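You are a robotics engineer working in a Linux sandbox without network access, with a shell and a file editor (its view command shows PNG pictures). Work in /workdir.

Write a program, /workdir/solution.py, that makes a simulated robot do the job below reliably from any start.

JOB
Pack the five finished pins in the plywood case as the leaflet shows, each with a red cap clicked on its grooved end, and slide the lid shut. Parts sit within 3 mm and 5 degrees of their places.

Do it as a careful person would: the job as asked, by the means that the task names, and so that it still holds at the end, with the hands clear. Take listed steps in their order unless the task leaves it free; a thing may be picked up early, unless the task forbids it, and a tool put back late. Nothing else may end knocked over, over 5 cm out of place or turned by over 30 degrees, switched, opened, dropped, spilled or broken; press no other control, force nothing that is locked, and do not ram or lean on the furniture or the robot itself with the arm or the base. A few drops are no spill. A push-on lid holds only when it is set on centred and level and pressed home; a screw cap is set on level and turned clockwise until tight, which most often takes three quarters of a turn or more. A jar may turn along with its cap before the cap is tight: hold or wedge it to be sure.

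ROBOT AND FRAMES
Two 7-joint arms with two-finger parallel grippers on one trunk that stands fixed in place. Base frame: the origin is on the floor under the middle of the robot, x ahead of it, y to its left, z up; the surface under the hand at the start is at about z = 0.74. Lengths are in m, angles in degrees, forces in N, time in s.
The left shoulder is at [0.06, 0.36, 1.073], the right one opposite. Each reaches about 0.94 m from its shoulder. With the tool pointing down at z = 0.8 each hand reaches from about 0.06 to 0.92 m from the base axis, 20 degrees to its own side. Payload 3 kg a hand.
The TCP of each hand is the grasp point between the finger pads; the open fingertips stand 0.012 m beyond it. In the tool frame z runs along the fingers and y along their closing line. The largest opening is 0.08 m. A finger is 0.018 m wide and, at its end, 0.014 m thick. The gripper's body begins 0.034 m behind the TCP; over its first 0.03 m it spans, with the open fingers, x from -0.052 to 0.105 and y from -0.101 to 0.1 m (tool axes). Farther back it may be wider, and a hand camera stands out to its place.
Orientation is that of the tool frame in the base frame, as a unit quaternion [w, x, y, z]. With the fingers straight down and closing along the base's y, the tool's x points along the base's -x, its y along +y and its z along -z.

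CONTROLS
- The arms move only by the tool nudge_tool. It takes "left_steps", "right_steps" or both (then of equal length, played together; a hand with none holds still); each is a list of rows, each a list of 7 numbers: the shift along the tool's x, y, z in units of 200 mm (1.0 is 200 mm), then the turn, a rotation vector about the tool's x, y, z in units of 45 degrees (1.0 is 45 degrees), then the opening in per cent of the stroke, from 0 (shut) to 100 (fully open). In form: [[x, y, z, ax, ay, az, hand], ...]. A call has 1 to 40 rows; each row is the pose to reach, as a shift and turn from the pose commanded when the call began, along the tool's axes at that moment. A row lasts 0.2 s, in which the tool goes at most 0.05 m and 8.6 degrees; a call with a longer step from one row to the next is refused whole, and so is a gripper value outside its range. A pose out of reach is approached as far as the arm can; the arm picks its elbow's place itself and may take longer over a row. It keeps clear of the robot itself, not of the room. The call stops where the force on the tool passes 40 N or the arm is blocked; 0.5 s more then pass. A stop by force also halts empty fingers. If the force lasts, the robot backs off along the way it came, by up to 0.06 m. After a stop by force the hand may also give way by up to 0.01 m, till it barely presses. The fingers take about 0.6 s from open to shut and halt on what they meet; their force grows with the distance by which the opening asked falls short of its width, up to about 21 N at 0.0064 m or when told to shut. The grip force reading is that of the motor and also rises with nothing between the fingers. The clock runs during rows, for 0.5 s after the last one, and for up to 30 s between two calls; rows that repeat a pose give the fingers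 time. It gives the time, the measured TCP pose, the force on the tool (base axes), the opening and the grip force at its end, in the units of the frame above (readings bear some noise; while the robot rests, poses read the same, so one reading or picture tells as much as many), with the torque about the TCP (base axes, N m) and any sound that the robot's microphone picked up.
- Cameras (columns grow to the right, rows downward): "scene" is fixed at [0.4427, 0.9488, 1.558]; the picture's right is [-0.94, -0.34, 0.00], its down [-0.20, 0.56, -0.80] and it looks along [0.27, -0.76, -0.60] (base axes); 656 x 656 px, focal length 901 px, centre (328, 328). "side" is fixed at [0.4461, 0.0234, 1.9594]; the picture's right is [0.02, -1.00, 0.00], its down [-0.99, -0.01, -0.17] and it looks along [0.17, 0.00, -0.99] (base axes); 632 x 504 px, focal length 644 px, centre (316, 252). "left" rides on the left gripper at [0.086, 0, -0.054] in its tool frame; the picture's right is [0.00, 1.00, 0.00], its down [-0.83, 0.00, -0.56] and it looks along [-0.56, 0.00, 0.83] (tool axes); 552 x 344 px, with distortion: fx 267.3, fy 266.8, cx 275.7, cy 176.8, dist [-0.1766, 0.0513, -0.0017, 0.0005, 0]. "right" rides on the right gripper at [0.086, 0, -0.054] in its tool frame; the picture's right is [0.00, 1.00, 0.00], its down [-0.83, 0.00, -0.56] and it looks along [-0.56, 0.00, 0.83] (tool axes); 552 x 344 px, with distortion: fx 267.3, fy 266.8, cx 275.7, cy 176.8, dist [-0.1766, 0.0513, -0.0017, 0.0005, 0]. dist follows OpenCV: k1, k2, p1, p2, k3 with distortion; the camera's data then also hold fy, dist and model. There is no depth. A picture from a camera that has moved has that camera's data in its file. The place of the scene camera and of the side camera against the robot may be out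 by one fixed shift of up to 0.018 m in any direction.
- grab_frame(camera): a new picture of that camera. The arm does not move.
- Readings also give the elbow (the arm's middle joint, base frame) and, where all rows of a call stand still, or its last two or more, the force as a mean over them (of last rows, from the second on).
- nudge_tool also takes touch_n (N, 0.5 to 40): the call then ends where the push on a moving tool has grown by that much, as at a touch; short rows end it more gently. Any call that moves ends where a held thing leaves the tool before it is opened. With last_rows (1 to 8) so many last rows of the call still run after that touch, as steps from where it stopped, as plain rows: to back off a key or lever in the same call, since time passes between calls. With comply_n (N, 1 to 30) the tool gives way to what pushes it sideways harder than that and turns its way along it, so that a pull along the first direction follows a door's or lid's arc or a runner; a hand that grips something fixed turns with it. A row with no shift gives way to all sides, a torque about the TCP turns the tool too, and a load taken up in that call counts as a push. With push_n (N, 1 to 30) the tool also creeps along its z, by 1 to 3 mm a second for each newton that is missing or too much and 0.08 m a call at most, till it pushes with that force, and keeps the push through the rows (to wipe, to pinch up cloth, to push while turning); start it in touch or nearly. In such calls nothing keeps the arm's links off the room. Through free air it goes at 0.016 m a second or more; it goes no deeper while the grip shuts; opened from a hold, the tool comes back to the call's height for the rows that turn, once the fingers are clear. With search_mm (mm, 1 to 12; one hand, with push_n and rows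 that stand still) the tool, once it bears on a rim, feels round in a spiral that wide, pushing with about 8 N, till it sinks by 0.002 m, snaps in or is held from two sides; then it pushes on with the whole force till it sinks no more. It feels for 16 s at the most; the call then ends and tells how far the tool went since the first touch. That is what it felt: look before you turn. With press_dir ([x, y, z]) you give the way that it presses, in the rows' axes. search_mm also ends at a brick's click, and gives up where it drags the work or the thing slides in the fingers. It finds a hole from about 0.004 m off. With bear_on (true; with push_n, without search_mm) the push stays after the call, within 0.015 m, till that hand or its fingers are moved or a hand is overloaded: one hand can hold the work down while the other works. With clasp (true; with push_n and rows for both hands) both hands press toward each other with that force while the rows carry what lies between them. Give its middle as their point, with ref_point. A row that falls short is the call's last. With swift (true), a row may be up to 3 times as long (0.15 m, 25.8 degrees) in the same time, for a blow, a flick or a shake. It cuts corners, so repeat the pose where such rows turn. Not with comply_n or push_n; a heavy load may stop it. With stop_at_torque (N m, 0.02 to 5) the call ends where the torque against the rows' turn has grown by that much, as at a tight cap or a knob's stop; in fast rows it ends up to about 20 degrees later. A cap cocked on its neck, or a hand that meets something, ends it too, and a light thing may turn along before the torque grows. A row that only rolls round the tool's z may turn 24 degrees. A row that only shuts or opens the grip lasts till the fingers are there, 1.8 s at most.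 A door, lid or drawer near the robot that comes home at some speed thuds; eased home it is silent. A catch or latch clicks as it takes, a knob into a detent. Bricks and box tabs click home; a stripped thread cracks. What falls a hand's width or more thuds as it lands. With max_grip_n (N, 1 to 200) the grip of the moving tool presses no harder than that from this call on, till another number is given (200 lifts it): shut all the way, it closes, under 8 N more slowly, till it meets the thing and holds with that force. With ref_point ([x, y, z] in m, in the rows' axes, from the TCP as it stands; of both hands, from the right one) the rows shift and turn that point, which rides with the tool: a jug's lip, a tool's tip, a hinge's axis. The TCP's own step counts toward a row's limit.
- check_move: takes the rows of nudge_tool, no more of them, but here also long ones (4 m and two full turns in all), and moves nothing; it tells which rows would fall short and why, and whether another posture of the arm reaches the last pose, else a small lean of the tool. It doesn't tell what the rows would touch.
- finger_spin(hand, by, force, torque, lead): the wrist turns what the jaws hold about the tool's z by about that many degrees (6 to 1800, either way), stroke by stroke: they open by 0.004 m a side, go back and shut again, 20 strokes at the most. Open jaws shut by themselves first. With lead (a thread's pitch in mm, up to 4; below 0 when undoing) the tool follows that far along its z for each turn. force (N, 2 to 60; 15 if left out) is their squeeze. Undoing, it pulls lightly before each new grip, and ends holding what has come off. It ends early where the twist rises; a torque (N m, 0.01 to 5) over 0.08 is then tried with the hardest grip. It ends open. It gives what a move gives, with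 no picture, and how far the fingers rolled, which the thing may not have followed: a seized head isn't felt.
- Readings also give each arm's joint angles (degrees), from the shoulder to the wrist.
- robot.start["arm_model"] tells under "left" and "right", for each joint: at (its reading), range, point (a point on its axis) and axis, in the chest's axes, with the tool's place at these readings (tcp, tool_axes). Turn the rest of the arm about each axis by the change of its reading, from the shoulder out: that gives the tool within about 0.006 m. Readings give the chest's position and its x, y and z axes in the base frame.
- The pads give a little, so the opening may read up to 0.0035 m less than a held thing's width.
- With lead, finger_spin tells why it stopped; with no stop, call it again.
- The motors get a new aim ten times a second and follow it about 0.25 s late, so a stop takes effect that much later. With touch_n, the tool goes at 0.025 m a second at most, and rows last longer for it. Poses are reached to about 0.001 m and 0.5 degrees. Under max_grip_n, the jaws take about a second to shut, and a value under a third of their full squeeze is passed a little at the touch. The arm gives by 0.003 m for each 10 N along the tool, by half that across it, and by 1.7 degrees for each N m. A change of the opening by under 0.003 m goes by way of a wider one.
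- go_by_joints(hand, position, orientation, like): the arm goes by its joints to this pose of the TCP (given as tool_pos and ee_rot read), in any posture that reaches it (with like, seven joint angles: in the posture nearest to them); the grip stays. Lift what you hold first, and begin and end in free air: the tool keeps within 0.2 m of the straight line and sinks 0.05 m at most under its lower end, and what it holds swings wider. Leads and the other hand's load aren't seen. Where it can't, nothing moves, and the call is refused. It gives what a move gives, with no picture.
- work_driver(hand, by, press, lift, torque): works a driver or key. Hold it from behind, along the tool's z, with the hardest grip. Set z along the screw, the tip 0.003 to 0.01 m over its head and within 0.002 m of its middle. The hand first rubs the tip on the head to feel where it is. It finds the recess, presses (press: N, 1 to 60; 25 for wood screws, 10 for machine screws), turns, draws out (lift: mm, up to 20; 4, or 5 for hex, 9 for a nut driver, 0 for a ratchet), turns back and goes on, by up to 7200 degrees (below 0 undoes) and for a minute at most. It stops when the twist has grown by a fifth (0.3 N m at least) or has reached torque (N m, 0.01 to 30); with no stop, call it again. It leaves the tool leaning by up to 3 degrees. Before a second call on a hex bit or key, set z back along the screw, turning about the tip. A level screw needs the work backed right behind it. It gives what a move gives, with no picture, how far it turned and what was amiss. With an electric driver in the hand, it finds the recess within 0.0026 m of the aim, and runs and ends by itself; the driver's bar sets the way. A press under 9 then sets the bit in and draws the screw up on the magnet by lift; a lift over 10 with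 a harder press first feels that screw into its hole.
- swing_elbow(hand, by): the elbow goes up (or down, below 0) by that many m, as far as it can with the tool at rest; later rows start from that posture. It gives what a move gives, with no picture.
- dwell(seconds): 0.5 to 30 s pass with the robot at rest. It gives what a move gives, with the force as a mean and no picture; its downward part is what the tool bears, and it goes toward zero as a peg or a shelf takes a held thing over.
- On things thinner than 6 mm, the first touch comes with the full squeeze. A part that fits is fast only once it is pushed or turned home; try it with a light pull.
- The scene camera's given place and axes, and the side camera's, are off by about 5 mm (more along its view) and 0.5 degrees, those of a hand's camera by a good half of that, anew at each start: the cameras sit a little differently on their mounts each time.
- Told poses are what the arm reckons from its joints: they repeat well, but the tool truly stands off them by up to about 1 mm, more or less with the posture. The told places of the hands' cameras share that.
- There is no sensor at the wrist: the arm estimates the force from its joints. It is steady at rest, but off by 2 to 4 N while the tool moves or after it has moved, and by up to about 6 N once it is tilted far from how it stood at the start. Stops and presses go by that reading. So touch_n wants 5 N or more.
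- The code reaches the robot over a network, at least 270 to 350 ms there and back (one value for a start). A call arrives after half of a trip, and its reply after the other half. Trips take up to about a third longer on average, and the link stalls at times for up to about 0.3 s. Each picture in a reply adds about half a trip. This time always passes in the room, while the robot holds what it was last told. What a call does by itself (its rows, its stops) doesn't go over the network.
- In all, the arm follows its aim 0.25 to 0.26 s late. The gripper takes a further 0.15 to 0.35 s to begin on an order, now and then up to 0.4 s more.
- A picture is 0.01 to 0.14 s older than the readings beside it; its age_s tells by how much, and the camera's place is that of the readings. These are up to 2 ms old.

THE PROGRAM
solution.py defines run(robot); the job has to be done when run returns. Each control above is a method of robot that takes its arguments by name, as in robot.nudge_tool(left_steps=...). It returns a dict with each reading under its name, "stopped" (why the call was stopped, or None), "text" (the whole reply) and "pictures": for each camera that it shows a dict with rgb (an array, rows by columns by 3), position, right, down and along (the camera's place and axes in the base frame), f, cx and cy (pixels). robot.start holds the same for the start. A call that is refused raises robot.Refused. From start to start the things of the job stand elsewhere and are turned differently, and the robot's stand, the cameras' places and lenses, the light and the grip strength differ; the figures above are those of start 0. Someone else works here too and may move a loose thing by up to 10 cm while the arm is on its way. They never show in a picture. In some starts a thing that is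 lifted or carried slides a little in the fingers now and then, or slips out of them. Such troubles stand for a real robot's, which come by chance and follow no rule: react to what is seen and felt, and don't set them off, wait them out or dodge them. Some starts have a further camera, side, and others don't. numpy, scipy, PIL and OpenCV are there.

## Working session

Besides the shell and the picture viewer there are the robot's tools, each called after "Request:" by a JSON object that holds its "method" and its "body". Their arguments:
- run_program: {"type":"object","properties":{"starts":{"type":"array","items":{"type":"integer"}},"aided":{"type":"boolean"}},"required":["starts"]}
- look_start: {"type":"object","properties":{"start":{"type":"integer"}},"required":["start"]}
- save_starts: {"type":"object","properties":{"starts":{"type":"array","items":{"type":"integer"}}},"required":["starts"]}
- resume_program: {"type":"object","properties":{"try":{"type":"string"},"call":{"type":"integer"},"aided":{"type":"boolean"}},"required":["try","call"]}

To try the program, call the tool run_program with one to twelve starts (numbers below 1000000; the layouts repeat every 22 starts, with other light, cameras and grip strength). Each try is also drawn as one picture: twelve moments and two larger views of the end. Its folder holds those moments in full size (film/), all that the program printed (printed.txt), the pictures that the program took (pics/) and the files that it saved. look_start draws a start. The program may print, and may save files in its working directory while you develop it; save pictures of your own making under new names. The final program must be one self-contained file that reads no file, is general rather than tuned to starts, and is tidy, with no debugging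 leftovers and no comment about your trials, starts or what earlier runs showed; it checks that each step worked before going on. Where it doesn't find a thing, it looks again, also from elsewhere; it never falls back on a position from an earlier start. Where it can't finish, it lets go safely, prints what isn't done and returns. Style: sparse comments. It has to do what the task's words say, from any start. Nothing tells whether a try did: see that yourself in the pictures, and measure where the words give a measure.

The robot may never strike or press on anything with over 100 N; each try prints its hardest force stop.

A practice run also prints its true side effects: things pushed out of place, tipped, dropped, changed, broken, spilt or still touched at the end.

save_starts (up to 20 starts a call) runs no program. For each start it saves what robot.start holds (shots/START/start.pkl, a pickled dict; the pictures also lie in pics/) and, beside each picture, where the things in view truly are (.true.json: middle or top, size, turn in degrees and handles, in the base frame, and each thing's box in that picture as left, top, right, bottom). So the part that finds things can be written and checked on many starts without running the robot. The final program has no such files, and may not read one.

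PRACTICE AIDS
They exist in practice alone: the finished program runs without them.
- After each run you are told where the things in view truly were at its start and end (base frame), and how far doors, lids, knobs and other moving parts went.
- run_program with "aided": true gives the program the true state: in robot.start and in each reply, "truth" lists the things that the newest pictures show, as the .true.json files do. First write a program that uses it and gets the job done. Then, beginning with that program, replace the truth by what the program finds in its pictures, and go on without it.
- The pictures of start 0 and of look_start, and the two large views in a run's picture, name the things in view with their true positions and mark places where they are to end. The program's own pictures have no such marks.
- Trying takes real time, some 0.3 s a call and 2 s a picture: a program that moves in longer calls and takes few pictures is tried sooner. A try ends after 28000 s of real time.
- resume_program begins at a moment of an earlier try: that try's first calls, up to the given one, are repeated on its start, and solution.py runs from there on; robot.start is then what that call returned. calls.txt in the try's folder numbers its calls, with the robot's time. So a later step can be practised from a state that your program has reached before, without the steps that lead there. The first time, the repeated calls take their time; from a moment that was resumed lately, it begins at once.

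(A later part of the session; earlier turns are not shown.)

```bash
cd /workdir; cat src/h_job.py
```

```text
# ---------------------------------------------------------------- moving about and looking

# Hand poses for looking: x, y toward the arm's own side, height, yaw toward that side.
CASE_VIEWS = [(660, 20, 290, 0), (740, 110, 230, 75), (790, 150, 230, 145)]
TABLE_VIEWS = [(800, 330, 260, 90), (545, 240, 280, 0), (660, 20, 290, 0), (760, 260, 290, 10), (600, 330, 260, 90),
               (700, 400, 300, 50), (700, 200, 260, 150)]
TABLE_PATCHES = [(x, y, TABLE + 30) for y in (100, -100, 300, -300, 480, -480) for x in (620, 840)]
SIDE_POSTURE, LAYING_POSTURE = (-35, 55, 40, 105, 135, 50, -25), (22, 60, 13, 70, -15, 51, -142)
REST_POSTURE, SWING_LEVEL = (0, -10, 0, 135, 0, 55, 0), TABLE + 290


class Scout:
    def __init__(self, robot):
        self.left, self.right, self.bench = Arm(robot, 'left'), Arm(robot, 'right'), Bench()
        self.sides = {self.left: ('block', 'black comb', 'cap', 'capped pin'), self.right: ('case', 'lid', 'beech comb')}
        self.leads = {kind: [] for kind in KIT}

    def other(self, arm):
        return self.left if arm is self.right else self.right

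    def arm_for(self, kind):
        return self.left if kind in self.sides[self.left] else self.right

    def park(self, arm):
        if apart(arm.tool, arm.rest) > 10 and not arm.wound_up():
            arm.travel(arm.rest, TABLE + 280)
        if arm.wound_up():
            arm.rise(SWING_LEVEL)
            arm.swing(arm.rest, REST_POSTURE, 1 + (apart(arm.tool, arm.rest) > 50))

    def upright(self, arm):
        if arm.tool[2, 2] > -0.5:
            arm.rise(SWING_LEVEL)
            arm.swing(at((690, 100, SWING_LEVEL), pitched(0, 0)), LAYING_POSTURE)

    def go(self, arm, goal, level=None):
        self.park(self.other(arm))
        if arm.wound_up():
            self.park(arm)
        arm.travel(goal, level or self.bench.level(arm.tool, goal))

    def look_from(self, arm, tool, level=None):
        if not arm.load:
            arm.jaws = 80.0
        self.go(arm, tool, level)
        return arm.look()

    def view(self, arm, x, y, height, yaw):
        return self.look_from(arm, on_table(x, arm.sign * y, -arm.sign * yaw) @ shift(z=height) @ DOWN, TABLE + 225)

    def calibrate(self, arm):
        shots = [self.view(arm, *view) for view in CASE_VIEWS]
        for shot in shots:
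            for seen in find(shot, arm.table, 'case', (760, 0), 300)[:1]:
                mount, case, scatter = calibrate(shots, seen.pose)
                if case.score > 0.65 and scatter < 0.6:
                    arm.mount = mount
                    self.bench.loose = [thing for thing in self.bench.loose if thing.kind != 'case'] + [case]
                    return
        raise Setback('the case is not plain to see')

    def survey(self, arm, kinds):
        shots = []
        for view in TABLE_VIEWS:
            if any(map(self.bench.missing, kinds)):
                shots.append(self.view(arm, *view))
                self.bench.collect(shots[-1], arm.table, kinds)
        return shots

    def doubt(self, thing):
        """Note that a part has to be looked for anew; the case and the block are looked for at once."""
        bench, kind = self.bench, thing.kind
        thing = thing if kind in STRAYS else bench.one(kind)
        bench.loose = [other for other in bench.loose if other is not thing]
        if kind in STRAYS:
            self.leads[kind] = [(*thing.middle()[:2, 3], TABLE + 30)] + self.leads[kind][:1]
            return
        try:
            self.survey(self.arm_for(kind), [kind])
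            self.survey(self.other(self.arm_for(kind)), [kind])
        finally:
            bench.loose += [thing] * bench.missing(kind)

    def review(self, shots, parts=()):
        """Whether those packed parts, and the packed pins in plain view, sit in their places."""
        bench, before = self.bench, len(self.bench.packed)
        for part in list(bench.packed):
            there = Thing(part.kind, bench.one('case').pose @ part.pose)
            axis = apply(there.pose, [(6, 0, z) for z in range(5, 150, 10)])
            plain = part.kind == 'capped pin' and any(shot.sees(axis, bench.around(part)).mean() > 0.7 for shot in shots)
            if (plain or part in parts) and not bench.sits(shots, part):
                bench.packed.remove(part)
                self.doubt(there)
        return len(bench.packed) == before

    def look_round(self, place, height):
        """Three pictures of a place from different sides, from no lower than the height."""
        arm, shots = self.left if place[1] > -30 else self.right, []
        for yaw in (0, 75, 150):
            tools = [on_table(min(place[0], 850), place[1], -arm.sign * yaw) @ shift(-0.22 * h, 0, h) @ DOWN
                     for h in range(height, 331, 15)]
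            tool = next(tool for tool in map(arm.within_reach, tools) if clearance(tool, 80, self.bench.cloud()) > 40)
            shots.append(self.look_from(arm, tool, max(tool[2, 3], self.bench.level(arm.tool, tool))))
        for thing in self.bench.loose:
            if np.hypot(*thing.pose[:2, 3] - place[:2]) < 250:
                with suppress(Setback):
                    self.bench.confirm(arm, thing, 6, max(shots, key=lambda shot: shot.sees(thing.cloud()).mean()))
        return shots, arm.table

    def hunt(self, kind):
        """Look for a missing part where it was last, then all over the table: from afar first, then closely."""
        bench = self.bench
        for place in self.leads[kind] + TABLE_PATCHES:
            seen = find_stray(*self.look_round(place, 260), kind, place, bench.around())
            if seen or place in self.leads[kind]:
                place = (*seen.middle()[:2, 3], place[2]) if seen else place
                shots, table = self.look_round(place, 135)
                if not bench.claim(shots, table, kind):
                    seen = find_stray(shots, table, kind, place, bench.around())
                    if not seen:
                        continue
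                    bench.loose.append(seen)
                return self.review(shots)
        raise Impasse(f'a {kind} is nowhere to be seen')

    def account(self):
        """Find whatever is not accounted for."""
        for arm, kinds in self.sides.items():
            if arm.mount is ORIGIN:
                self.calibrate(arm)
                for shot in self.survey(arm, kinds)[:1]:
                    self.bench.leaflet = np.r_[self.bench.leaflet, leaflet_front(shot, arm.table, self.bench.around())]
        if self.bench.missing('block'):
            self.survey(self.right, ['block'])
            self.survey(self.left, ['block'])
        if self.bench.missing('block'):
            raise Impasse('the block with the pins is nowhere to be seen')
        for kind in STRAYS:
            while self.bench.missing(kind) > 0:
                self.hunt(kind)


# ---------------------------------------------------------------- taking and putting down

class Handler(Scout):
    def __init__(self, robot):
        super().__init__(robot)
        self.tools, self.home, self.shunned = work_tools(self.left, self.right), None, []

    def choose_grasp(self, things):
        arm = self.arm_for(things[0].kind)
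        grasps = [best_grasp(hand, thing, self.bench.cloud(thing), self.shunned)
                  for thing in things for hand in ([arm] if thing.stands() and thing.pose[1, 3] * arm.sign > 0 else self.sides)]
        return max(filter(None, grasps), key=lambda grasp: grasp.merit + 12 * (grasp.arm is arm), default=None)

    def grasp(self, arm, thing, use=None):
        """Look at a thing from just above it and close the fingers on it."""
        for _ in range(4):
            grasp = best_grasp(arm, thing, self.bench.cloud(thing), self.shunned, use)
            if not grasp:
                raise Setback(f'the {thing.kind} cannot be grasped where it is')
            before, arm.jaws = thing.pose, grasp.hold.opening
            self.go(arm, thing.pose @ grasp.hold.tool @ shift(z=-50))
            self.bench.confirm(arm, thing, 6)
            if apart(before, thing.pose) < 4:
                break
        else:
            raise Setback(f'the {thing.kind} does not stay where it is', thing)
        tool = thing.pose @ grasp.hold.tool
        try:
            arm.move(tool @ shift(z=-28))
            if not arm.move(tool, step=5, touch=10):
                raise Setback(f'the fingers met something by the {thing.kind}')
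            arm.close_on(copy(grasp.hold.load))
        except Setback as setback:
            self.shunned.append(tool)
            raise Setback(str(setback), thing) from None
        if not arm.load.handy:
            self.shunned.append(tool)

    def take(self, arm, thing, use=None):
        self.grasp(arm, thing, use)
        self.bench.loose.remove(thing)
        self.lift(arm)

    def lift(self, arm):
        if arm.load.kind == 'lid':
            case = self.bench.one('case').pose
            x, y, z = (inv(case) @ arm.held().pose)[:3, 3]
            if -163 < x < 15 and abs(y) < 8 and abs(z - LEDGE) < 4:
                arm.move(case @ shift(x=-166 - x) @ inv(case) @ arm.tool, step=5, touch=20)
        arm.move(arm.within_reach(raised(arm.tool, 40)), step=20)

    def check_load(self, arm, shot):
        """Measure how the load sits between the fingers."""
        seen, slips = fit_held(shot, arm.load.kind, arm.load.grip)
        if seen.score < SLIPS[seen.kind].least:
            raise Setback(f'the {seen.kind} is not plain to see in the fingers')
        arm.load.grip = inv(arm.tool) @ seen.pose
        if np.any(slips > (13, 4.5, 8)):
            raise Setback(f'the {seen.kind} has shifted in the fingers')

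    def put_down(self, arm, case_goal=None, use=None):
        tool = free_spot(self.bench, arm, self.bench.one('case').pose if case_goal is None else case_goal, use)
        self.go(arm, raised(tool, 20))
        arm.move(raised(tool, -0.5), step=4, touch=8)
        part = Thing(arm.load.kind, squared(arm.load.kind, tool @ arm.load.grip, 12))
        arm.let_go(10)
        self.bench.loose.append(part)
        if part.kind == 'cap' and not part.stands():
            self.doubt(part)

    def hand_over(self, giver):
        """Pass a comb that is held from its side or from below to the other hand."""
        taker, kind = self.other(giver), giver.load.kind
        giving, taking, load = meeting(giver, taker)
        self.go(giver, giving, giving[2, 3] + 40)
        taker.jaws = load.width + 24
        taker.travel(taking @ shift(z=-55), TABLE + 280)
        seen = fit([taker.look()], kind, giver.held().pose, (2, 4, 2, 3, 1, 3), (3, 8, 3, 0, 0, 0), SHAPES[kind].middle)
        if seen.score > SEARCHES[kind].least:
            taking = seen.pose @ inv(giver.held().pose) @ taking
        taker.move(taking @ shift(z=-28))
        if not taker.move(taking, step=5, touch=10):
            raise Setback(f'the fingers met something by the {kind}')
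        taker.close_on(load)
        giver.let_go(24, 60)
        self.park(giver)
        return taker

    def rake(self, bar):
        """Draw a bar that is out of reach nearer with the tips of the open fingers. False if there is no way."""
        arm, bench = self.left if bar.middle()[1, 3] > 0 else self.right, self.bench
        plan = rake_plan(arm, bar, bench)
        if plan:
            self.look_from(arm, shift(-45, 0, 65) @ hook(bar, *plan[:3]))
            bench.confirm(arm, bar, 6)
            plan = rake_plan(arm, bar, bench)
        if not plan:
            return False
        along, skew, pitch, move = plan
        start = hook(bar, along, skew, pitch, HOOK_GAP)
        arm.move(shift(-20, 0, 50) @ start, raised(start, 22))
        if not arm.move(start, step=5, touch=8):
            raise Setback(f'the fingers met something behind the {bar.kind}', bar)
        if skew:
            arm.move(hook(bar, along, skew, pitch, -SKEW_PULL), step=4, touch=20)
        else:
            way = [hook(dragged(bar, slid(ORIGIN, move, t)), along, 0, pitch + t * (30 - pitch)) for t in (0, 0.3, 0.6, 1)]
            arm.move(*way, step=5, touch=20)
        bar.pose = dragged(bar, move).pose
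        arm.move(shift(2, 0, 3) @ arm.tool, raised(arm.tool, 50), shift(-45, 0, 70) @ arm.tool, step=20)
        bench.confirm(arm, bar, 8)
        return True

    def fish(self, bar):
        """Draw a black comb that the fingers cannot reach nearer with the one from the case. False if there is no way."""
        arm, bench = self.left, self.bench
        plan = bar.kind == 'black comb' and bench.packed and bench.packed[-1].kind == bar.kind and rod_plan(arm, bar, bench)
        if not plan:
            return False
        skew, pull = plan
        bench.loose.append(Thing(bar.kind, bench.one('case').pose @ bench.packed.pop().pose))
        self.take(arm, bench.loose[-1])
        self.put_down(arm, use='rod')
        self.take(arm, bench.loose[-1], 'rod')
        self.hover(arm, bar, lambda: shift(-30, 0, 95) @ arm.holding(rod_over(arm, bar, skew, 0)))
        start = arm.holding(rod_over(arm, bar, skew, ROD_SLOPE))
        arm.move(arm.within_reach(raised(start, 30)), step=15)
        if not arm.move(start, shift(*pull) @ start, step=5, touch=10):
            raise Setback(f'the hand met something while it drew the {bar.kind} nearer', bar)
        bar.pose = shift(*pull) @ bar.pose
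        arm.move(raised(arm.tool, 50), step=15)
        self.put_down(arm)
        self.doubt(bar)
        return True

    def drag(self, thing):
        """Slide a thing out into the open with the shut fingers bearing on it. False if there is no way."""
        plan = drag_plan(self.sides, thing, self.bench)
        if not plan:
            return False
        arm, start, slide = plan
        arm.jaws = 0.0
        self.go(arm, raised(start, 25))
        self.doubt(thing)
        if not arm.move(raised(start, -6), step=3, touch=6):
            arm.move(shift(*slide) @ arm.tool, step=6, push_n=8, press_dir=(-arm.tool[2, :3]).tolist())
            self.doubt(Thing(thing.kind, shift(*slide) @ thing.pose))
        arm.move(arm.within_reach(raised(arm.tool, 40)), step=20)
        return True

    def make_room(self, thing):
        """Slide the case away from a thing that it hems in. False if there is no way."""
        goal = place_apart(self.right, thing, self.bench)
        if goal is None:
            return False
        self.slide_case(goal)
        self.doubt(thing)
        return True

    def tackle(self, things):
        """Take one of the things, or get nearer to that. False if there is no way."""
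        grasp, nearest = self.choose_grasp(things), min(things, key=lambda thing: thing.middle()[0, 3])
        if (not grasp or grasp.hold.cost > AWKWARD) and self.rake(nearest):
            return True
        if not grasp:
            return self.make_room(nearest) or self.drag(nearest) or self.fish(nearest)
        self.take(grasp.arm, grasp.thing)
        return True

    def fetch(self, kind):
        """Get a part into a hand as it has to be held for packing; returns that arm. What has fallen comes first."""
        for _ in range(10):
            self.account()
            things = self.bench.all(kind)
            groups = [[thing for thing in things if thing.stands() == stands] for stands in (False, True)]
            if not any(map(self.tackle, filter(None, groups))):
                raise Setback(f'no {kind} can be grasped where it is', *things[:1])
            for arm in [arm for arm in self.sides if arm.load]:
                while arm.load.pass_on:
                    arm = self.hand_over(arm)
                if arm.load.handy:
                    return arm
                self.put_down(arm)
        raise Setback(f'no {kind} can be grasped as it has to be')

    def slide_case(self, goal):
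        arm, case = self.right, self.bench.one('case')
        before = case.pose
        self.grasp(arm, case)
        if apart(before, case.pose) < 10 or not in_the_way([t for t in self.bench.loose if t is not case], case.pose, goal):
            self.home = case.pose if self.home is None else self.home
            arm.move(raised(arm.holding(goal), 0.5), step=12)
            case.pose = goal
        arm.let_go(20)
        arm.move(case.pose @ across(arm, -30, 0, 130))
        self.bench.confirm(arm, case, 12)

    def bring_case(self):
        """Get the case to where both arms reach all of it."""
        case = self.bench.one('case')
        for _ in range(10):
            if workable(self.bench, self.tools, case.pose, 8):
                return case
            goal, blockers = work_place(self.bench, self.tools)
            if not blockers:
                self.slide_case(goal)
            elif any(self.tackle([thing]) for thing in blockers):
                self.empty_hands(goal)
                self.account()
            else:
                raise Setback(f"the {blockers[0].kind} cannot be taken out of the case's way", blockers[0])
        raise Setback('the case does not stay within reach')

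    def hover(self, arm, thing, over):
        """Hold the load over a thing and measure both; over() gives the tool's pose."""
        for _ in range(3):
            before = thing.pose
            if thing.kind == 'case' and not workable(self.bench, self.tools, before, 10):
                raise Setback('the case is out of reach')
            self.go(arm, over())
            shot = arm.look()
            self.check_load(arm, shot)
            self.bench.confirm(arm, thing, 4, shot)
            if apart(before, thing.pose) < 6:
                return shot
        raise Setback(f'the {thing.kind} does not stay where it is', thing)

    def draw_back(self):
        """Bring the hands clear. They keep a part that they hold."""
        for arm in sorted(self.sides, key=lambda arm: bool(arm.load)):
            if arm.tool[2, 3] < TABLE + 220:
                if arm.load and arm.load.kind != 'case':
                    self.lift(arm)
                else:
                    arm.let_go(10 if arm.jaws == 0 else 0, 30)
                arm.rise(TABLE + 225)
            self.upright(arm)
            if arm.at_a_limit():
                arm.swing(arm.rest, REST_POSTURE, 1)

    def empty_hands(self, case_goal=None):
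        for arm in self.sides:
            if arm.load:
                self.put_down(arm, case_goal)
```

```bash
cd /workdir; cat src/f_bench.py src/i_job.py
```

```text
# ---------------------------------------------------------------- what is where

def pin_seat(y):
    return shift(-75.5, y, PIN_LEVEL) @ turn(y=90) @ turn(z=180)


KIT = {'case': 1, 'block': 1, 'lid': 1, 'beech comb': 2, 'black comb': 2, 'cap': 5, 'capped pin': 5}
HOLES, NOTCHES = HOLE_PITCH * np.arange(2, -3, -1), PITCH * np.array([2, -2, 1, -1, 0])
SEATS = {'beech comb': FLOOR, 'black comb': 27.0}
# The parts in the leaflet's order, with their poses in the case's frame.
LID = Thing('lid', shift(INNER_X - 83.5, 0, LEDGE))
SEATING = [*[Thing('beech comb', shift(x, 0, SEATS['beech comb'])) for x in (SLOT_X, -SLOT_X)],
           *[Thing('capped pin', pin_seat(y)) for y in NOTCHES],
           *[Thing('black comb', shift(x, 0, SEATS['black comb'])) for x in (SLOT_X, -SLOT_X)], LID]
# How a packed part is fitted, and how far it may seem off its seat: along and about its own axes.
Check = namedtuple('Check', 'give spans limits least')
COMB_CHECK = Check((0.3, 0.7, 6, 4, 0.5, 0.2), (0, 0, 8, 6, 0, 0), (3, 3, 2.2, 2.2, 5, 5), 0.55)
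CHECKS = {'beech comb': COMB_CHECK, 'black comb': COMB_CHECK,
          'capped pin': Check((1, 2, 4, 1, 1, 0), (0, 0, 5, 0, 0, 0), (2.5, 4.5, 4.5, 3, 3, 9), 0.55),
          'lid': Check((6, 1, 1, 0.5, 0.5, 0.5), (8, 0, 0, 0, 0, 0), (2.5, 3, 3, 3, 3, 3), 0.65)}


class Bench:
    """The loose things, the pins left in the block and the parts packed in the case."""

    def __init__(self):
        self.loose, self.packed, self.drawn, self.capped = [], [], 0, False
        self.leaflet = np.zeros((0, 3))

    def all(self, kind):
        return [thing for thing in self.loose if thing.kind == kind]

    def one(self, kind):
        return self.all(kind)[0]

    def todo(self):
        return [part for part in SEATING if part not in self.packed]

    def hole(self, number):
        return self.one('block').pose @ shift(0, HOLES[number], PIN_FOOT)

    def pins(self):
        return [Thing('capped pin' if self.capped and k == self.drawn else 'pin', self.hole(k))
                for k in range(self.drawn, len(HOLES)) if self.all('block')]

    def around(self, thing=None):
        contents = [Thing(part.kind, case.pose @ part.pose) for case in self.all('case') for part in self.packed if part is not thing]
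        return [other for other in self.loose if other is not thing] + self.pins() + contents

    def cloud(self, thing=None):
        return np.concatenate([self.leaflet] + [other.cloud() for other in self.around(thing)])

    def level(self, start, end):
        """A height at which a hand clears everything between two poses."""
        points = self.cloud()
        way = np.linspace(start[:2, 3], end[:2, 3], 12)
        near = np.linalg.norm(points[:, None, :2] - way, axis=2).min(1) < 150
        return points[near, 2].max(initial=TABLE) + 60

    def missing(self, kind):
        """How many of a kind are not accounted for, with both hands empty."""
        in_use = {'cap': self.drawn + self.capped, 'capped pin': len(HOLES) - self.drawn}.get(kind, 0)
        return KIT[kind] - in_use - sum(thing.kind == kind for thing in self.loose + self.packed)

    def collect(self, shot, table, kinds):
        for kind in filter(self.missing, kinds):
            self.loose += find(shot, table, kind, (740, shot.pose[1, 3] / 2), 380, self.around())[:self.missing(kind)]

    def confirm(self, arm, thing, slack=4.0, shot=None):
        """Correct a thing's place by a picture; a Setback if it is not there or thereabouts."""
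        shot, least = shot or arm.look(), SEARCHES[thing.kind].least
        held = [arm.held()] if arm.load else []
        seen = [refit(shot, thing, slack, self.around(thing) + held)]
        if seen[0].score < least + 0.2 and thing.stands():
            seen += find(shot, arm.table, thing.kind, thing.pose[:2, 3], 120, [t for t in self.loose if t is not thing])[:1]
        best = max(seen, key=lambda found: found.score)
        if best.score < least:
            raise Setback(f'the {thing.kind} is not where it was', thing)
        fallen_cap = thing.kind == 'cap' and not thing.stands()
        thing.pose = right_way_round([shot], best.pose, self.around(thing)) if fallen_cap else best.pose

    def offset(self, shots, part):
        """How far a part is seen off its seat in the case; far off if it is not seen there."""
        check, seat, middle = CHECKS[part.kind], self.one('case').pose @ part.pose, part.shape.middle
        seen = fit(shots, part.kind, seat, check.give, check.spans, middle, self.around(part))
        return untwist(inv(seat @ middle) @ seen.pose @ middle) if seen.score > check.least else np.full(6, np.inf)

    def sits(self, shots, part):
        if part.kind == 'lid':
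            # Under the lid only its rim tells where the case is.
            case = self.one('case')
            rim = refit(shots[0], Thing('rim', case.pose), 6, [])
            if rim.score < 0.85:
                return False
            case.pose = rim.pose
        return bool(np.all(np.abs(self.offset(shots, part)) < CHECKS[part.kind].limits))

    def claim(self, shots, table, kind):
        """Enter a missing part that is seen in its seat, back in its hole or on its pin. False if there is none."""
        for part in self.todo()[:1]:
            there = apply(self.one('case').pose, part.cloud())
            if part.kind == kind and any(shot.sees(there).mean() > 0.5 for shot in shots) and self.sits(shots, part):
                self.packed.append(part)
                return True
        if kind == 'capped pin' and not self.capped:
            pin = fit(shots, kind, self.hole(self.drawn - 1), (1, 1, 1, 1.5, 1.5, 0), (0, 0, 0, 2, 2, 0), others=self.around())
            if pin.score > 0.7 and red_at(shots, table, apply(pin.pose, [(0, 0, CAPPED_LENGTH - 9)])):
                self.drawn, self.capped = self.drawn - 1, True
                return True
        if kind == 'cap' and self.pins() and not self.capped:
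            home = self.hole(self.drawn) @ shift(z=CAPPED_LENGTH - 18)
            cap = fit(shots, kind, home @ shift(z=7), (2, 2, 6, 3, 3, 0), (2, 2, 8, 0, 0, 0), others=self.loose)
            if cap.score > SEARCHES[kind].least and red_at(shots, table, apply(cap.pose, [(0, 0, 9)])):
                self.capped = bool(cap.pose[2, 3] < home[2, 3] + 1.5)
                self.loose += [] if self.capped else [Thing(kind, squared(kind, cap.pose))]
                return True
        return False


# ---------------------------------------------------------------- the leaflet's steps

COMB_TILT = 7.8


class Job(Handler):
    def check_packed(self, arm, part):
        shot, bench = arm.look(), self.bench
        if part not in bench.packed:
            bench.packed.append(part)
        with suppress(Setback):
            bench.confirm(arm, bench.one('case'), 6, shot)
        if not self.review([shot], [part]):
            raise Setback(f'not all is in its place after the {part.kind} was let go', bench.one('case'))

    def lower_comb(self, arm, case, part):
        """Lower a comb into its slot; returns how far the place where it is held stays over its seat."""
        (slot, _, seat), beech = part.pose[:3, 3], part.kind == 'beech comb'
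        # One end goes in first and keeps nudging its wall, so that the other clears rim and ledge.
        # The nudge turns the case a little, which takes the other end of the slot aside.
        lead, drift = (0.55 * arm.sign * np.sign(slot), 0.0) if beech else (0.0, 0.5 if slot > 0 else -1.8)

        def by_end(nudge, height, tilt=COMB_TILT, aside=0.0):
            reach = INNER_Y + nudge - 16 * np.sin(np.radians(tilt))
            end = shift(slot + aside, arm.sign * reach, height) @ turn(z=lead) @ turn(x=-arm.sign * tilt)
            return arm.holding(case.pose @ end @ shift(y=-arm.sign * 84.5))

        def proud():
            return apply(arm.tool, (0, 0, 6))[2] - apply(inv(arm.load.grip), (0, 0, 6))[2] - TABLE - seat

        # A beech comb is turned level on the way; a black one levels itself, turning between the pads.
        arm.move(by_end(-2.5, RIM + 6), step=15)
        if beech:
            levelling = [by_end(2 + t, 42 - t, COMB_TILT * (1 - t)) for t in np.linspace(0, 1, 4)]
            way = [by_end(-2.5, 42), by_end(-1.5, 42), *levelling, by_end(2.4, 40, 0), by_end(2.4, seat - 3, 0)]
        else:
            arm.move(by_end(-2.5, RIM - 4), step=4, touch=16)
            sunk = seat - 2.5 - (84.5 + arm.load.grip[0, 3]) * np.sin(np.radians(COMB_TILT))
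            way = [by_end(-2, 47), by_end(2, 43.5), by_end(4.5, 30, aside=drift), by_end(5.5, sunk, aside=drift)]
        arm.move(*way, step=3, touch=16)
        for aside, nudge in ((-2.5, 0.5), (2.5, 1.5), (0, 2)):
            if 4 < proud() < 19:
                down = case.pose @ shift(aside, arm.sign * nudge) @ inv(case.pose) @ way[-1]
                arm.move(raised(down, arm.tool[2, 3] - down[2, 3] + 2))
                arm.move(down, step=3, touch=16)
        return proud()

    def pack_comb(self, part):
        case, arm, slot = self.bring_case(), self.fetch(part.kind), part.pose[0, 3]
        self.hover(arm, case, lambda: arm.holding(case.pose @ shift(slot, 0, RIM + 25)))
        # A comb that bears on the tops of the ribs slips in between them once it is free.
        if self.lower_comb(arm, case, part) > 16:
            raise Setback(f'the {part.kind} does not go down in its slot')
        arm.let_go(8, 60)
        arm.move(raised(arm.tool, 40), case.pose @ shift(slot - 20, 0, 135) @ DOWN)
        self.check_packed(arm, part)

    def cap_pin(self):
        arm, bench = self.fetch('cap'), self.bench
        block = bench.one('block')

        def over(pin, height):
            facing = turn(z=heading(block.pose) - 15 - arm.yaw_and_lean(arm.holding(ORIGIN))[0])
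            return arm.holding(at(apply(pin, (0, 0, PIN_LENGTH + height)), facing))

        shot = self.hover(arm, block, lambda: over(bench.hole(bench.drawn), 24))
        pin = fit([shot], 'pin', bench.hole(bench.drawn), (1, 1, 0, 1.5, 1.5, 0), (0, 0, 0, 2, 2, 0), others=[block, arm.held()])
        if pin.score < 0.55:
            raise Setback('the next pin is not plain to see', block)
        arm.move(over(pin.pose, 5), step=10)
        arm.settle(over(pin.pose, 5))
        arm.move(over(pin.pose, -18), step=5, touch=12)
        if 'snap' not in arm.heard:
            raise Setback('the cap did not click')
        bench.capped = True
        arm.let_go(10)

    def side_pose(self, pin):
        obstacles = np.concatenate([t.cloud() for t in self.bench.around() if apart(t.pose, pin) > 3 or t.kind == 'block'])
        tools = [at(pin[:3, 3], turn(z=azimuth + 180)) @ inv(PIN_GRIP) for azimuth in (-50, -60, -40, -70, -30)]
        return max(tools, key=lambda tool: min(4, *[clearance(tool @ shift(z=-back), 36, obstacles) for back in (0, 45)]))

    def draw_pin(self):
        """Take the capped pin out of the block from the side and turn it level."""
        arm, bench = self.left, self.bench
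        block, hole = bench.one('block'), bench.hole(bench.drawn)
        ready = self.side_pose(hole) @ shift(z=-45)
        self.park(self.right)
        arm.jaws = 36.0
        arm.rise(SWING_LEVEL)
        arm.swing(raised(ready, SWING_LEVEL - ready[2, 3]), SIDE_POSTURE)
        arm.move(ready)
        pin = fit([arm.look()], 'capped pin', hole, (3, 3, 0.5, 1.5, 1.5, 0), (3, 3, 0, 0, 0, 0), others=[block])
        if pin.score < 0.6:
            raise Setback('the capped pin is not where it was', block)
        tool = shift(*apply(pin.pose, (0, 0, 82)) - apply(hole, (0, 0, 82))) @ ready @ shift(z=45)
        arm.move(tool @ shift(z=-25))
        if not arm.move(tool, step=5, touch=10):
            raise Setback('the fingers met something by the pin', block)
        arm.close_on(Load('capped pin', PIN_GRIP, 12.0))
        bench.drawn, bench.capped = bench.drawn + 1, False
        arm.move(raised(arm.tool, 35), step=10)
        self.upright(arm)
        return arm

    def pack_pin(self, part):
        bench, case = self.bench, self.bench.one('case')
        # A pin that has fallen out of the fingers' reach waits until the block is empty, unless it is in the case.
        loose = [pin for pin in bench.all(part.kind)
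                 if not bench.pins() or covers(case.pose, case.shape.size, pin.cloud(), 0) or self.choose_grasp([pin])]
        if not loose and not bench.capped:
            self.cap_pin()
        case = self.bring_case()
        arm, release = self.fetch(part.kind) if loose else self.draw_pin(), pin_release(part.pose[1, 3])
        self.hover(arm, case, lambda: arm.holding(case.pose @ raised(release, 65)))
        tool = arm.holding(case.pose @ release)
        arm.move(raised(tool, 38), step=15)
        arm.settle(raised(tool, 38), 0.5)
        if not arm.move(tool, step=5, touch=8) and arm.tool[2, 3] > tool[2, 3] + 2.5:
            raise Setback('the hand met something on the way into the case')
        arm.let_go(3.7, 65)
        self.check_packed(arm, part)

    def shut_lid(self, part):
        case, arm = self.bring_case(), self.fetch(part.kind)

        def by_nose(x, height, dip=0.0):
            return arm.holding(case.pose @ shift(x, 0, LEDGE + height) @ turn(y=dip) @ shift(x=-83.5))

        self.hover(arm, case, lambda: by_nose(150, 60))
        arm.move(by_nose(-83, 40), by_nose(-83, 10, 2))
        self.check_load(arm, arm.look())
        arm.move(by_nose(-83, -1, 2), step=4)
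        arm.move(by_nose(-68, -0.5, 2), by_nose(-35, 0, 1.4), step=5, touch=20)
        # Pushed with the fingers loose, the lid cannot bind in its grooves. Once it is shut, the case gives way.
        arm.jaws = arm.load.width + 5
        arm.move(by_nose(-35, -1, 0.5))
        arm.move(by_nose(INNER_X + 8, 0), step=5, touch=20)
        case.pose = case.pose @ shift(x=5)
        self.leave_lid(arm, case)

    def leave_lid(self, arm, case):
        arm.let_go(14, 50)
        arm.move(arm.within_reach(case.pose @ across(arm, -10, -70, 230)))
        self.check_packed(arm, LID)

    def push_home(self):
        """Push the case back toward where it stood, by the handle of its shut lid."""
        arm, case = self.right, self.bench.one('case')
        hold, others = next(holds(arm, 'lid')), [thing for thing in self.bench.loose if thing is not case]
        handle, home, self.home = LID.pose @ hold.tool, self.home, None
        for place in (slid(case.pose, home, share) for share in np.linspace(1, 0.1, 19)):
            if arm.stretch(place @ handle) < EASY_STRETCH and not in_the_way(others, case.pose, place, 2):
                break
        else:
            return
        if (inv(case.pose) @ place)[0, 3] < 5:
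            return
        arm.jaws = hold.opening
        self.go(arm, raised(case.pose @ handle, 28))
        if not arm.move(case.pose @ handle, step=5, touch=10):
            raise Setback("the fingers met something by the lid's handle")
        arm.set_jaws(0)
        arm.move(place @ handle, step=8)
        case.pose = place
        self.leave_lid(arm, case)

    def pack_next(self):
        part = self.bench.todo()[0]
        {'capped pin': self.pack_pin, 'lid': self.shut_lid}.get(part.kind, self.pack_comb)(part)

    def work(self):
        """Pack part after part; after a setback draw back, empty the hands and see where things are."""
        setbacks, doubted, unsettled = Counter(), [], False
        while self.bench.todo() or self.home is not None:
            try:
                if unsettled:
                    self.draw_back()
                    while doubted:
                        self.doubt(doubted.pop())
                    self.empty_hands()
                self.account()
                unsettled = False
                if self.bench.todo():
                    self.pack_next()
                elif self.home is not None:
                    self.push_home()
            except Setback as setback:
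                print(f'Setback: {setback}.')
                unsettled = True
                doubted += filter(None, [setback.doubted])
                setbacks[len(self.bench.packed)] += 1
                if max(setbacks.values()) > 8 or sum(setbacks.values()) > 24:
                    raise Impasse('there were too many setbacks') from None

    def finish(self):
        for step in (self.draw_back, self.empty_hands, self.draw_back):
            with suppress(Setback):
                step()


def run(robot):
    job = Job(robot)
    try:
        job.work()
    except Impasse as reason:
        left = ', '.join(f'{count} x {kind}' for kind, count in Counter(part.kind for part in job.bench.todo()).items())
        print(f'Not done, as {reason}.', f'Still to go in: {left}.' if left else 'The case is shut, but not back in its place.')
    job.finish()
```

```bash
cd /workdir; cat src/a_geometry.py | sed -n 60,133p; cat tools/plan_test.py; cat /tmp/t_270.py
```

```text
    """The pose's orientation at another position."""
    return shift(*position - pose[:3, 3]) @ pose


def moved(pose, step, about):
    """The pose after a step that is given in a frame of its own."""
    return pose @ about @ twist(step) @ inv(about)


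def raised(pose, height):
    return shift(z=height) @ pose


def pitched(azimuth, pitch):
    """The tool, camera on top, swung up from pointing down toward the azimuth."""
    return turn(z=azimuth) @ turn(y=-pitch) @ turn(z=180) @ DOWN


def spanning(start, end):
    """The frame midway between two points, with y along them and z upward."""
    y, pose = unit(end - start), shift(*(start + end) / 2)
    x = unit(np.cross(y, [0, 0, 1]))
    pose[:3, :3] = np.c_[x, y, np.cross(x, y)]
    return pose


def bearing(vector):
    return float(np.degrees(np.arctan2(vector[1], vector[0])))


def heading(pose):
    return bearing(pose[:, 0])


def apart(a, b):
    return float(np.linalg.norm(a[:2, 3] - b[:2, 3]))


def gaps(a, b):
    """The distance and the angle between two poses."""
    return np.linalg.norm(untwist(inv(a) @ b).reshape(2, 3), axis=1)


def blend(a, b, part):
    return a @ twist(untwist(inv(a) @ b) * part)


def slid(a, b, part):
    """That part of the way from a to b, along a straight line."""
    return at(a[:3, 3] + part * (b - a)[:3, 3], blend(a, b, part))


def unit(vectors):
    return vectors / (np.linalg.norm(vectors, axis=-1, keepdims=True) + 1e-12)


def grid(*axes):
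    return np.stack(np.meshgrid(*axes, indexing='ij'), -1).astype(float)


def corners(x, y, z):
    return np.array(list(product(x, y, z)), float)


def pierced(points, eye, planes):
    """Which points a convex solid hides from the eye."""
    depth = points @ planes[:, :3].T + planes[:, 3] + 0.1
    rate = (eye - points) @ planes[:, :3].T
    cross = -depth / np.where(np.abs(rate) < 1e-9, 1e-9, rate)
    enter = np.where(rate < 0, cross, 0).max(1).clip(0)
    leave = np.where(rate >= 0, cross, 1).min(1).clip(None, 1)
    return leave > enter


from dev import *
import layouts
class R:
    start=pickle.load(open('/workdir/shots/0/start.pkl','rb'))
lean=lambda t:np.degrees(np.arccos(np.clip(-t[2,2],-1,1)))
job=Job(R)
for n in (map(int,sys.argv[1:]) if sys.argv[1:] else range(22)):
    t0=time.time()
    b=job.bench=Bench(); b.loose=true_things(n); case=b.one('case'); b.leaflet=pickle.load(open('/tmp/leaf_%d.pkl'%n,'rb'))
    try: goal,bl=work_place(b,job.tools)
    except Setback as e: print(n,e); continue
    out=f'{n} {show(case.pose)[[0,1,5]].round().astype(int)}->{show(goal)[[0,1,5]].round().astype(int)} {[t.kind for t in bl] or ""}'
    for t in bl:
        g=job.choose_grasp([t])
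        if not g: out+=' NOGRASP'; continue
        arm=g.arm; arm.load=g.hold.load; b.loose.remove(t); arm.tool=t.pose@g.hold.tool; p0=t.pose
        t.pose=squared(t.kind,free_spot(b,arm,goal)@arm.load.grip); arm.load=None; b.loose.append(t)
        out+=' %.0f>%.0f%s '%(g.merit,apart(p0,t.pose),'' if t.stands() else 'NOSTAND')
    case.pose=goal
    def combs(kind):
        o=''
        for k in range(2):
          try:
            for _ in range(6):
                g=job.choose_grasp(b.all(kind))
                if g and g.hold.cost<AWKWARD: break
                t=min(b.all(kind),key=lambda c:c.pose[0,3]); arm=job.left if t.pose[1,3]>0 else job.right
                pl=rake_plan(arm,t,b)
                if not pl: raise Setback('norake')
                al,sk,p,mv=pl; o+=' [%d %d %d s%.0f i%.0f'%(al,sk,p,arm.stretch(hook(t,al,sk,p,HOOK_GAP)),arm.inward(hook(t,al,sk,p,HOOK_GAP)))
                gl=dragged(t,mv).pose; o+=' d%.0f]'%apart(gl,t.pose); t.pose=gl
            o+=' %s%.0f/l%.0f/%.0f'%(g.arm.side[0],g.merit,lean(g.thing.pose@g.hold.tool),-g.hold.load.grip[0,3]); b.loose.remove(g.thing)
          except Setback as e: o+=' '+str(e).upper(); b.loose.remove(t)
        return o
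    out+=combs('beech comb')+' |'
    for k in range(5):
        g=job.choose_grasp(b.all('cap')); out+=' %s%.0f'%(g.arm.side[0],g.merit) if g else ' NOCAP'; b.loose.remove(g.thing); b.drawn+=1
    out+=' |'+combs('black comb'); g=job.choose_grasp(b.all('lid')); out+=' lid %.0f'%g.merit if g else ' NOLID'
    print(out,'%.0fs'%(time.time()-t0),flush=True)
from dev import *
class R:
    start=pickle.load(open('/workdir/shots/0/start.pkl','rb'))
E={e['n']:e for e in run_shots('/workdir/runs/057_start270')}
for ns in ((291,293,295),(297,299,301)):
    e=E[ns[-1]]; kind,place,known=e['stray']
    t=find_stray([shot_of(E[n]) for n in ns],e['table'],kind,place,[Thing(*k) for k in known]); print(ns,t and (show(t.pose),t.score))
    if t: bar=t
job=Job(R()); b=job.bench; s=E[301]['state']; b.loose=[Thing(*t) for t in s['loose']]+[bar]; b.leaflet=s['leaflet']; b.packed=[SEATING[k] for k in s['packed']]; b.drawn=5
arm=job.left; t0=time.time()
print('rake',rake_plan(arm,bar,b),'drag',drag_plan(list(job.sides),bar,b),'room',place_apart(job.right,bar,b),time.time()-t0)
plan=rod_plan(arm,bar,b); print(plan,time.time()-t0, 'free', free_run(bar,-footing(bar)[:3,0],b.around(bar)))
rod=Thing('black comb',b.one('case').pose@b.packed.pop().pose); b.loose.append(rod)
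g=best_grasp(arm,rod,b.cloud(rod)); print(g.merit,g.hold.cost); b.loose.remove(rod); arm.load=g.hold.load; arm.tool=rod.pose@g.hold.tool
tool=free_spot(b,arm,b.one('case').pose,'rod'); rod=Thing('black comb',squared('black comb',tool@arm.load.grip,12)); print(show(rod.pose),time.time()-t0)
g=best_grasp(arm,rod,b.cloud(),use='rod'); T=rod.pose@g.hold.tool; print(g.merit,show(T),arm.stretch(T),arm.inward(T),over_table(T,32))
arm.load=g.hold.load
for sl in (0,17):
    T=arm.holding(rod_over(arm,bar,plan[0],sl)); print(show(T),arm.yaw_and_lean(T),arm.stretch(T))
bar.pose=shift(*plan[1])@bar.pose; arm.tool=raised(shift(*plan[1])@T,50)
tool=free_spot(b,arm,b.one('case').pose); print(show(tool@arm.load.grip),time.time()-t0)
```

```bash
cd /workdir; cat src/e_arm.py
```

```text
# ---------------------------------------------------------------- the arms

class Setback(Exception):
    """A step went wrong in a way that another attempt may mend; it may put a thing's place in doubt."""

    def __init__(self, reason, doubted=None):
        super().__init__(reason)
        self.doubted = doubted


class Impasse(Exception):
    """The job cannot go on."""


@dataclass
class Load:
    """What a hand holds, and its pose in the tool's frame. A handy load can be packed as it is held."""
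    kind: str
    grip: np.ndarray
    width: float
    handy: bool = True
    pass_on: bool = False


HAND_BOXES = [((-24, -102, -50), (24, 102, -34)), ((-35, -104, -130), (35, 104, -50)), ((-53, -25, -130), (0, 25, -55)),
              ((0, -22, -130), (106, 22, -34)), ((-60, -60, -270), (60, 60, -130))]
FINGER_STEPS = [(15, -6, 12), (19, -12, -6), (23, -18, -12), (27, -34, -18)]
WRIST_BACK, WRIST_ASIDE, EASY_STRETCH, FULL_STRETCH = 207.0, 88.0, 692.0, 711.0
CAMERA_PLACE = (86.25, 0.0, -54.0)


def hand_boxes(opening):
    return np.array(HAND_BOXES + [((-9.5, low, z0), (9.5, low + thick, z1)) for thick, z0, z1 in FINGER_STEPS
                                  for low in (opening / 2, -opening / 2 - thick)])


def clearance(tool, opening, points):
    """The least distance from the hand to the points."""
    points = points[np.linalg.norm(points - apply(tool, (0, 0, -90)), axis=1) < 180]
    if not len(points):
        return np.inf
    low, high = np.moveaxis(hand_boxes(opening)[:, :, None], 1, 0)
    local = apply(inv(tool), points)
    beyond = np.maximum(low - local, local - high)
    return float((np.linalg.norm(beyond.clip(0), axis=2) + beyond.max(2).clip(None, 0)).min())


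def over_table(tool, opening):
    """The height of the hand's lowest point."""
    return tool[2, 3] - TABLE + (hand_boxes(opening) * tool[2, :3]).min(1).sum(1).min()


class Arm:
    def __init__(self, robot, side):
        self.robot, self.side, self.sign = robot, side, 1 if side == 'left' else -1
        self.model, self.chest = robot.start['arm_model'][side], shift(*1000 * np.array(robot.start['chest position']))
        self.chest[:3, :3] = np.array(robot.start['chest axes']).T
        self.shoulder = apply(self.chest, 1000 * np.array(self.model['point'][0]))
        self.mount, self.table, self.load, self.jaws = ORIGIN, None, None, 80.0
        self.rest = on_table(500, 480 * self.sign) @ shift(z=310) @ DOWN
        self.skew = np.zeros(3)
        self.read(robot.start)
        # The readings and the camera's told places differ by a small shift that is fixed in the base frame.
        told = Shot.told_pose(robot.start['pictures'].get(side) or self.picture())
        self.skew[:2] = (told[:3, 3] - apply(self.tool, CAMERA_PLACE))[:2].clip(-1.5, 1.5)
        self.camera = inv(shift(*self.skew) @ self.tool) @ told
        self.read(robot.start)

    def read(self, reply):
        w, x, y, z = reply[self.side + '_ee_rot']
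        self.tool = shift(*1000 * np.array(reply[self.side + '_tool_pos']) + self.skew)
        self.tool[:3, :3] = Rotation.from_quat([x, y, z, w]).as_matrix()
        self.opening, self.joints = 1000 * reply[self.side + '_width'], np.array(reply[self.side + '_joint angles'])
        self.stopped, self.heard = reply.get('stopped'), str(reply.get('heard') or '')
        if self.load and self.opening < self.load.width - 3.5:
            fallen, self.load = self.held(), None
            raise Setback(f'the {fallen.kind} left the fingers', fallen)

    def held(self):
        return Thing(self.load.kind, self.tool @ self.load.grip)

    def holding(self, pose):
        """The tool's pose that puts the load at a pose."""
        return pose @ inv(self.load.grip)

    def picture(self):
        return self.robot.grab_frame(camera=self.side)['pictures'][self.side]

    def look(self):
        picture = self.picture()
        self.tool = Shot.told_pose(picture) @ inv(self.camera)
        shot = Shot(picture, self.tool, self.opening, self.mount)
        if self.table is None:
            self.table = table_colour(shot)
        return shot

    def stretch(self, tool):
        """How far the wrist has to be from the shoulder for a pose."""
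        x, y, z = apply(inv(tool), self.shoulder)
        return float(np.hypot(np.hypot(x, y) - WRIST_ASIDE, z + WRIST_BACK))

    def inward(self, tool):
        """How far a slanted tool points to the inside of the way from the shoulder to the wrist."""
        return self.sign * (self.outward(tool) - bearing(tool[:, 2]))

    def outward(self, tool):
        return bearing(apply(tool, (0, 0, -WRIST_BACK)) - self.shoulder)

    def reaches(self, tool, stretch=EASY_STRETCH + 6):
        # The wrist bends back only a little, so near the shoulder a steep slant has to point outward.
        low, high = (-45, 45) if self.stretch(tool) > 640 else (-100, -35)
        if tool[2, 2] > -0.55 or self.stretch(tool) > stretch or tool[2, 2] > -0.8 and not low < self.inward(tool) < high:
            return False
        yaw = self.sign * self.yaw_and_lean(tool)[0]
        return -228 < yaw < 108 and -195 < yaw - self.sign * self.outward(tool) < 105

    def wound_up(self):
        return bool(np.abs(self.joints[[0, 2]]).max() > 55)

    def at_a_limit(self):
        return bool(np.abs(self.joints[:, None] - self.model['range']).min() < 3)

    def play(self, steps, **options):
        rows = [[*map(float, step / [200, 200, 200, 45, 45, 45]), self.jaws / 0.8] for step in steps]
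        try:
            self.read(self.robot.nudge_tool(**{self.side + '_steps': rows}, **options))
        except self.robot.Refused as refusal:
            raise Setback(f'the {self.side} arm refused a move ({refusal})') from None

    def move(self, *poses, step=42.0, touch=None, **options):
        """Go straight through the poses. False if a touch that was felt for ended it."""
        path, last = [], self.tool
        for pose in poses:
            gap = untwist(inv(last) @ pose)
            count = int(max(np.linalg.norm(gap[:3]) / step, np.linalg.norm(gap[3:]) / 7.5)) + 1
            path += [blend(last, pose, (k + 1) / count) for k in range(count)]
            last = pose
        if touch:
            options['touch_n'] = touch
        else:
            path += [last] * 2
        short = False
        while path:
            steps = [untwist(inv(self.tool) @ pose) for pose in path[:40]]
            count = next((k for k, s in enumerate(steps) if np.linalg.norm(s[3:]) > 160), len(steps))
            self.play(steps[:count], **options)
            miss, was_short = gaps(self.tool, path[count - 1]), short
            short = np.any(miss > (7, 4))
            if touch and (self.stopped or short):
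                return False
            if self.stopped or short and (was_short or np.any(miss > (20, 7))):
                raise Setback(f'the {self.side} arm did not get there ({self.stopped})')
            path = path[count - short:]
        return True

    def settle(self, goal, within=0.3):
        for _ in range(4):
            miss = untwist(inv(self.tool) @ goal)
            if np.linalg.norm(miss[:2]) < within and abs(miss[2]) < 3 * within and np.abs(miss[3:]).max() < within:
                return
            self.move(goal, step=15)

    def set_jaws(self, opening):
        self.jaws = min(float(opening), 80.0)
        if opening:
            self.load = None
        self.play([np.zeros(6)])

    def close_on(self, load):
        self.set_jaws(0)
        if abs(self.opening - load.width + 0.5) > 2:
            raise Setback(f'the fingers did not close on the {load.kind}')
        self.load = load

    def let_go(self, wider, back=40.0):
        self.set_jaws(self.opening + wider)
        self.move(self.tool @ shift(z=-15), self.within_reach(self.tool @ shift(z=-back)), step=20)

    def within_reach(self, pose):
        inward = unit(np.r_[(self.shoulder - pose[:3, 3])[:2], 0])
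        return shift(*1.3 * inward * max(0.0, self.stretch(pose) - FULL_STRETCH + 8)) @ pose

    def rise(self, level):
        if self.tool[2, 3] < level - 1:
            self.move(self.within_reach(raised(self.tool, level - self.tool[2, 3])))

    def yaw_and_lean(self, tool):
        """A pose as a yaw within the wrist's range and a lean from pointing down."""
        up = -tool[:3, 2]
        lean = unit(np.cross([0, 0, 1], up)) * np.degrees(np.arccos(up[2].clip(-1, 1)))
        middle = -60 * self.sign
        return (heading(turn(*-lean) @ tool @ DOWN) - middle + 180) % 360 - 180 + middle, lean

    def travel(self, goal, level):
        """Up to the level, across with the wrist turning the way it can, and down to the goal."""
        start, end = (pose[:3, 3].clip([-np.inf, -np.inf, level], None) for pose in (self.tool, goal))
        (yaw0, lean0), (yaw1, lean1) = self.yaw_and_lean(self.tool), self.yaw_and_lean(goal)
        parts = np.linspace(0, 1, int(abs(yaw1 - yaw0) / 60) + 2)
        across = [at(start + t * (end - start), turn(*lean0 + t * (lean1 - lean0)) @ turn(z=yaw0 + t * (yaw1 - yaw0)) @ DOWN)
                  for t in parts]
        self.move(*map(self.within_reach, across[int(self.tool[2, 3] >= level):]), goal)

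    def forward(self, joints):
        pose = shift(*1000 * np.array(self.model['tcp']))
        pose[:3, :3] = np.array(self.model['tool_axes']).T
        for point, axis, change in list(zip(self.model['point'], self.model['axis'], joints - self.model['at']))[::-1]:
            hinge = shift(*1000 * np.array(point))
            pose = hinge @ turn(*change * unit(np.array(axis))) @ inv(hinge) @ pose
        return self.chest @ pose

    def swing(self, goal, posture, hops=2):
        """Change the arm's posture by its joints, in hops along the straight way to the goal."""
        start, first = self.tool[:3, 3], self.joints
        for part in np.arange(1, hops + 1) / hops:
            like = first + part * (np.array(posture) - first)
            pose = goal if part == 1 else at(start + part * (goal[:3, 3] - start), self.forward(like))
            x, y, z, w = Rotation.from_matrix(pose[:3, :3]).as_quat()
            try:
                self.read(self.robot.go_by_joints(hand=self.side, position=(pose[:3, 3] / 1000).tolist(),
                                                  orientation=[w, x, y, z], like=like.tolist()))
            except self.robot.Refused as refusal:
                if hops > 4:
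                    raise Setback(f'the {self.side} arm cannot change its posture ({refusal})') from None
                return self.swing(goal, posture, hops + 1)
            if self.stopped:
                raise Setback(f'the {self.side} arm did not get there ({self.stopped})')
```

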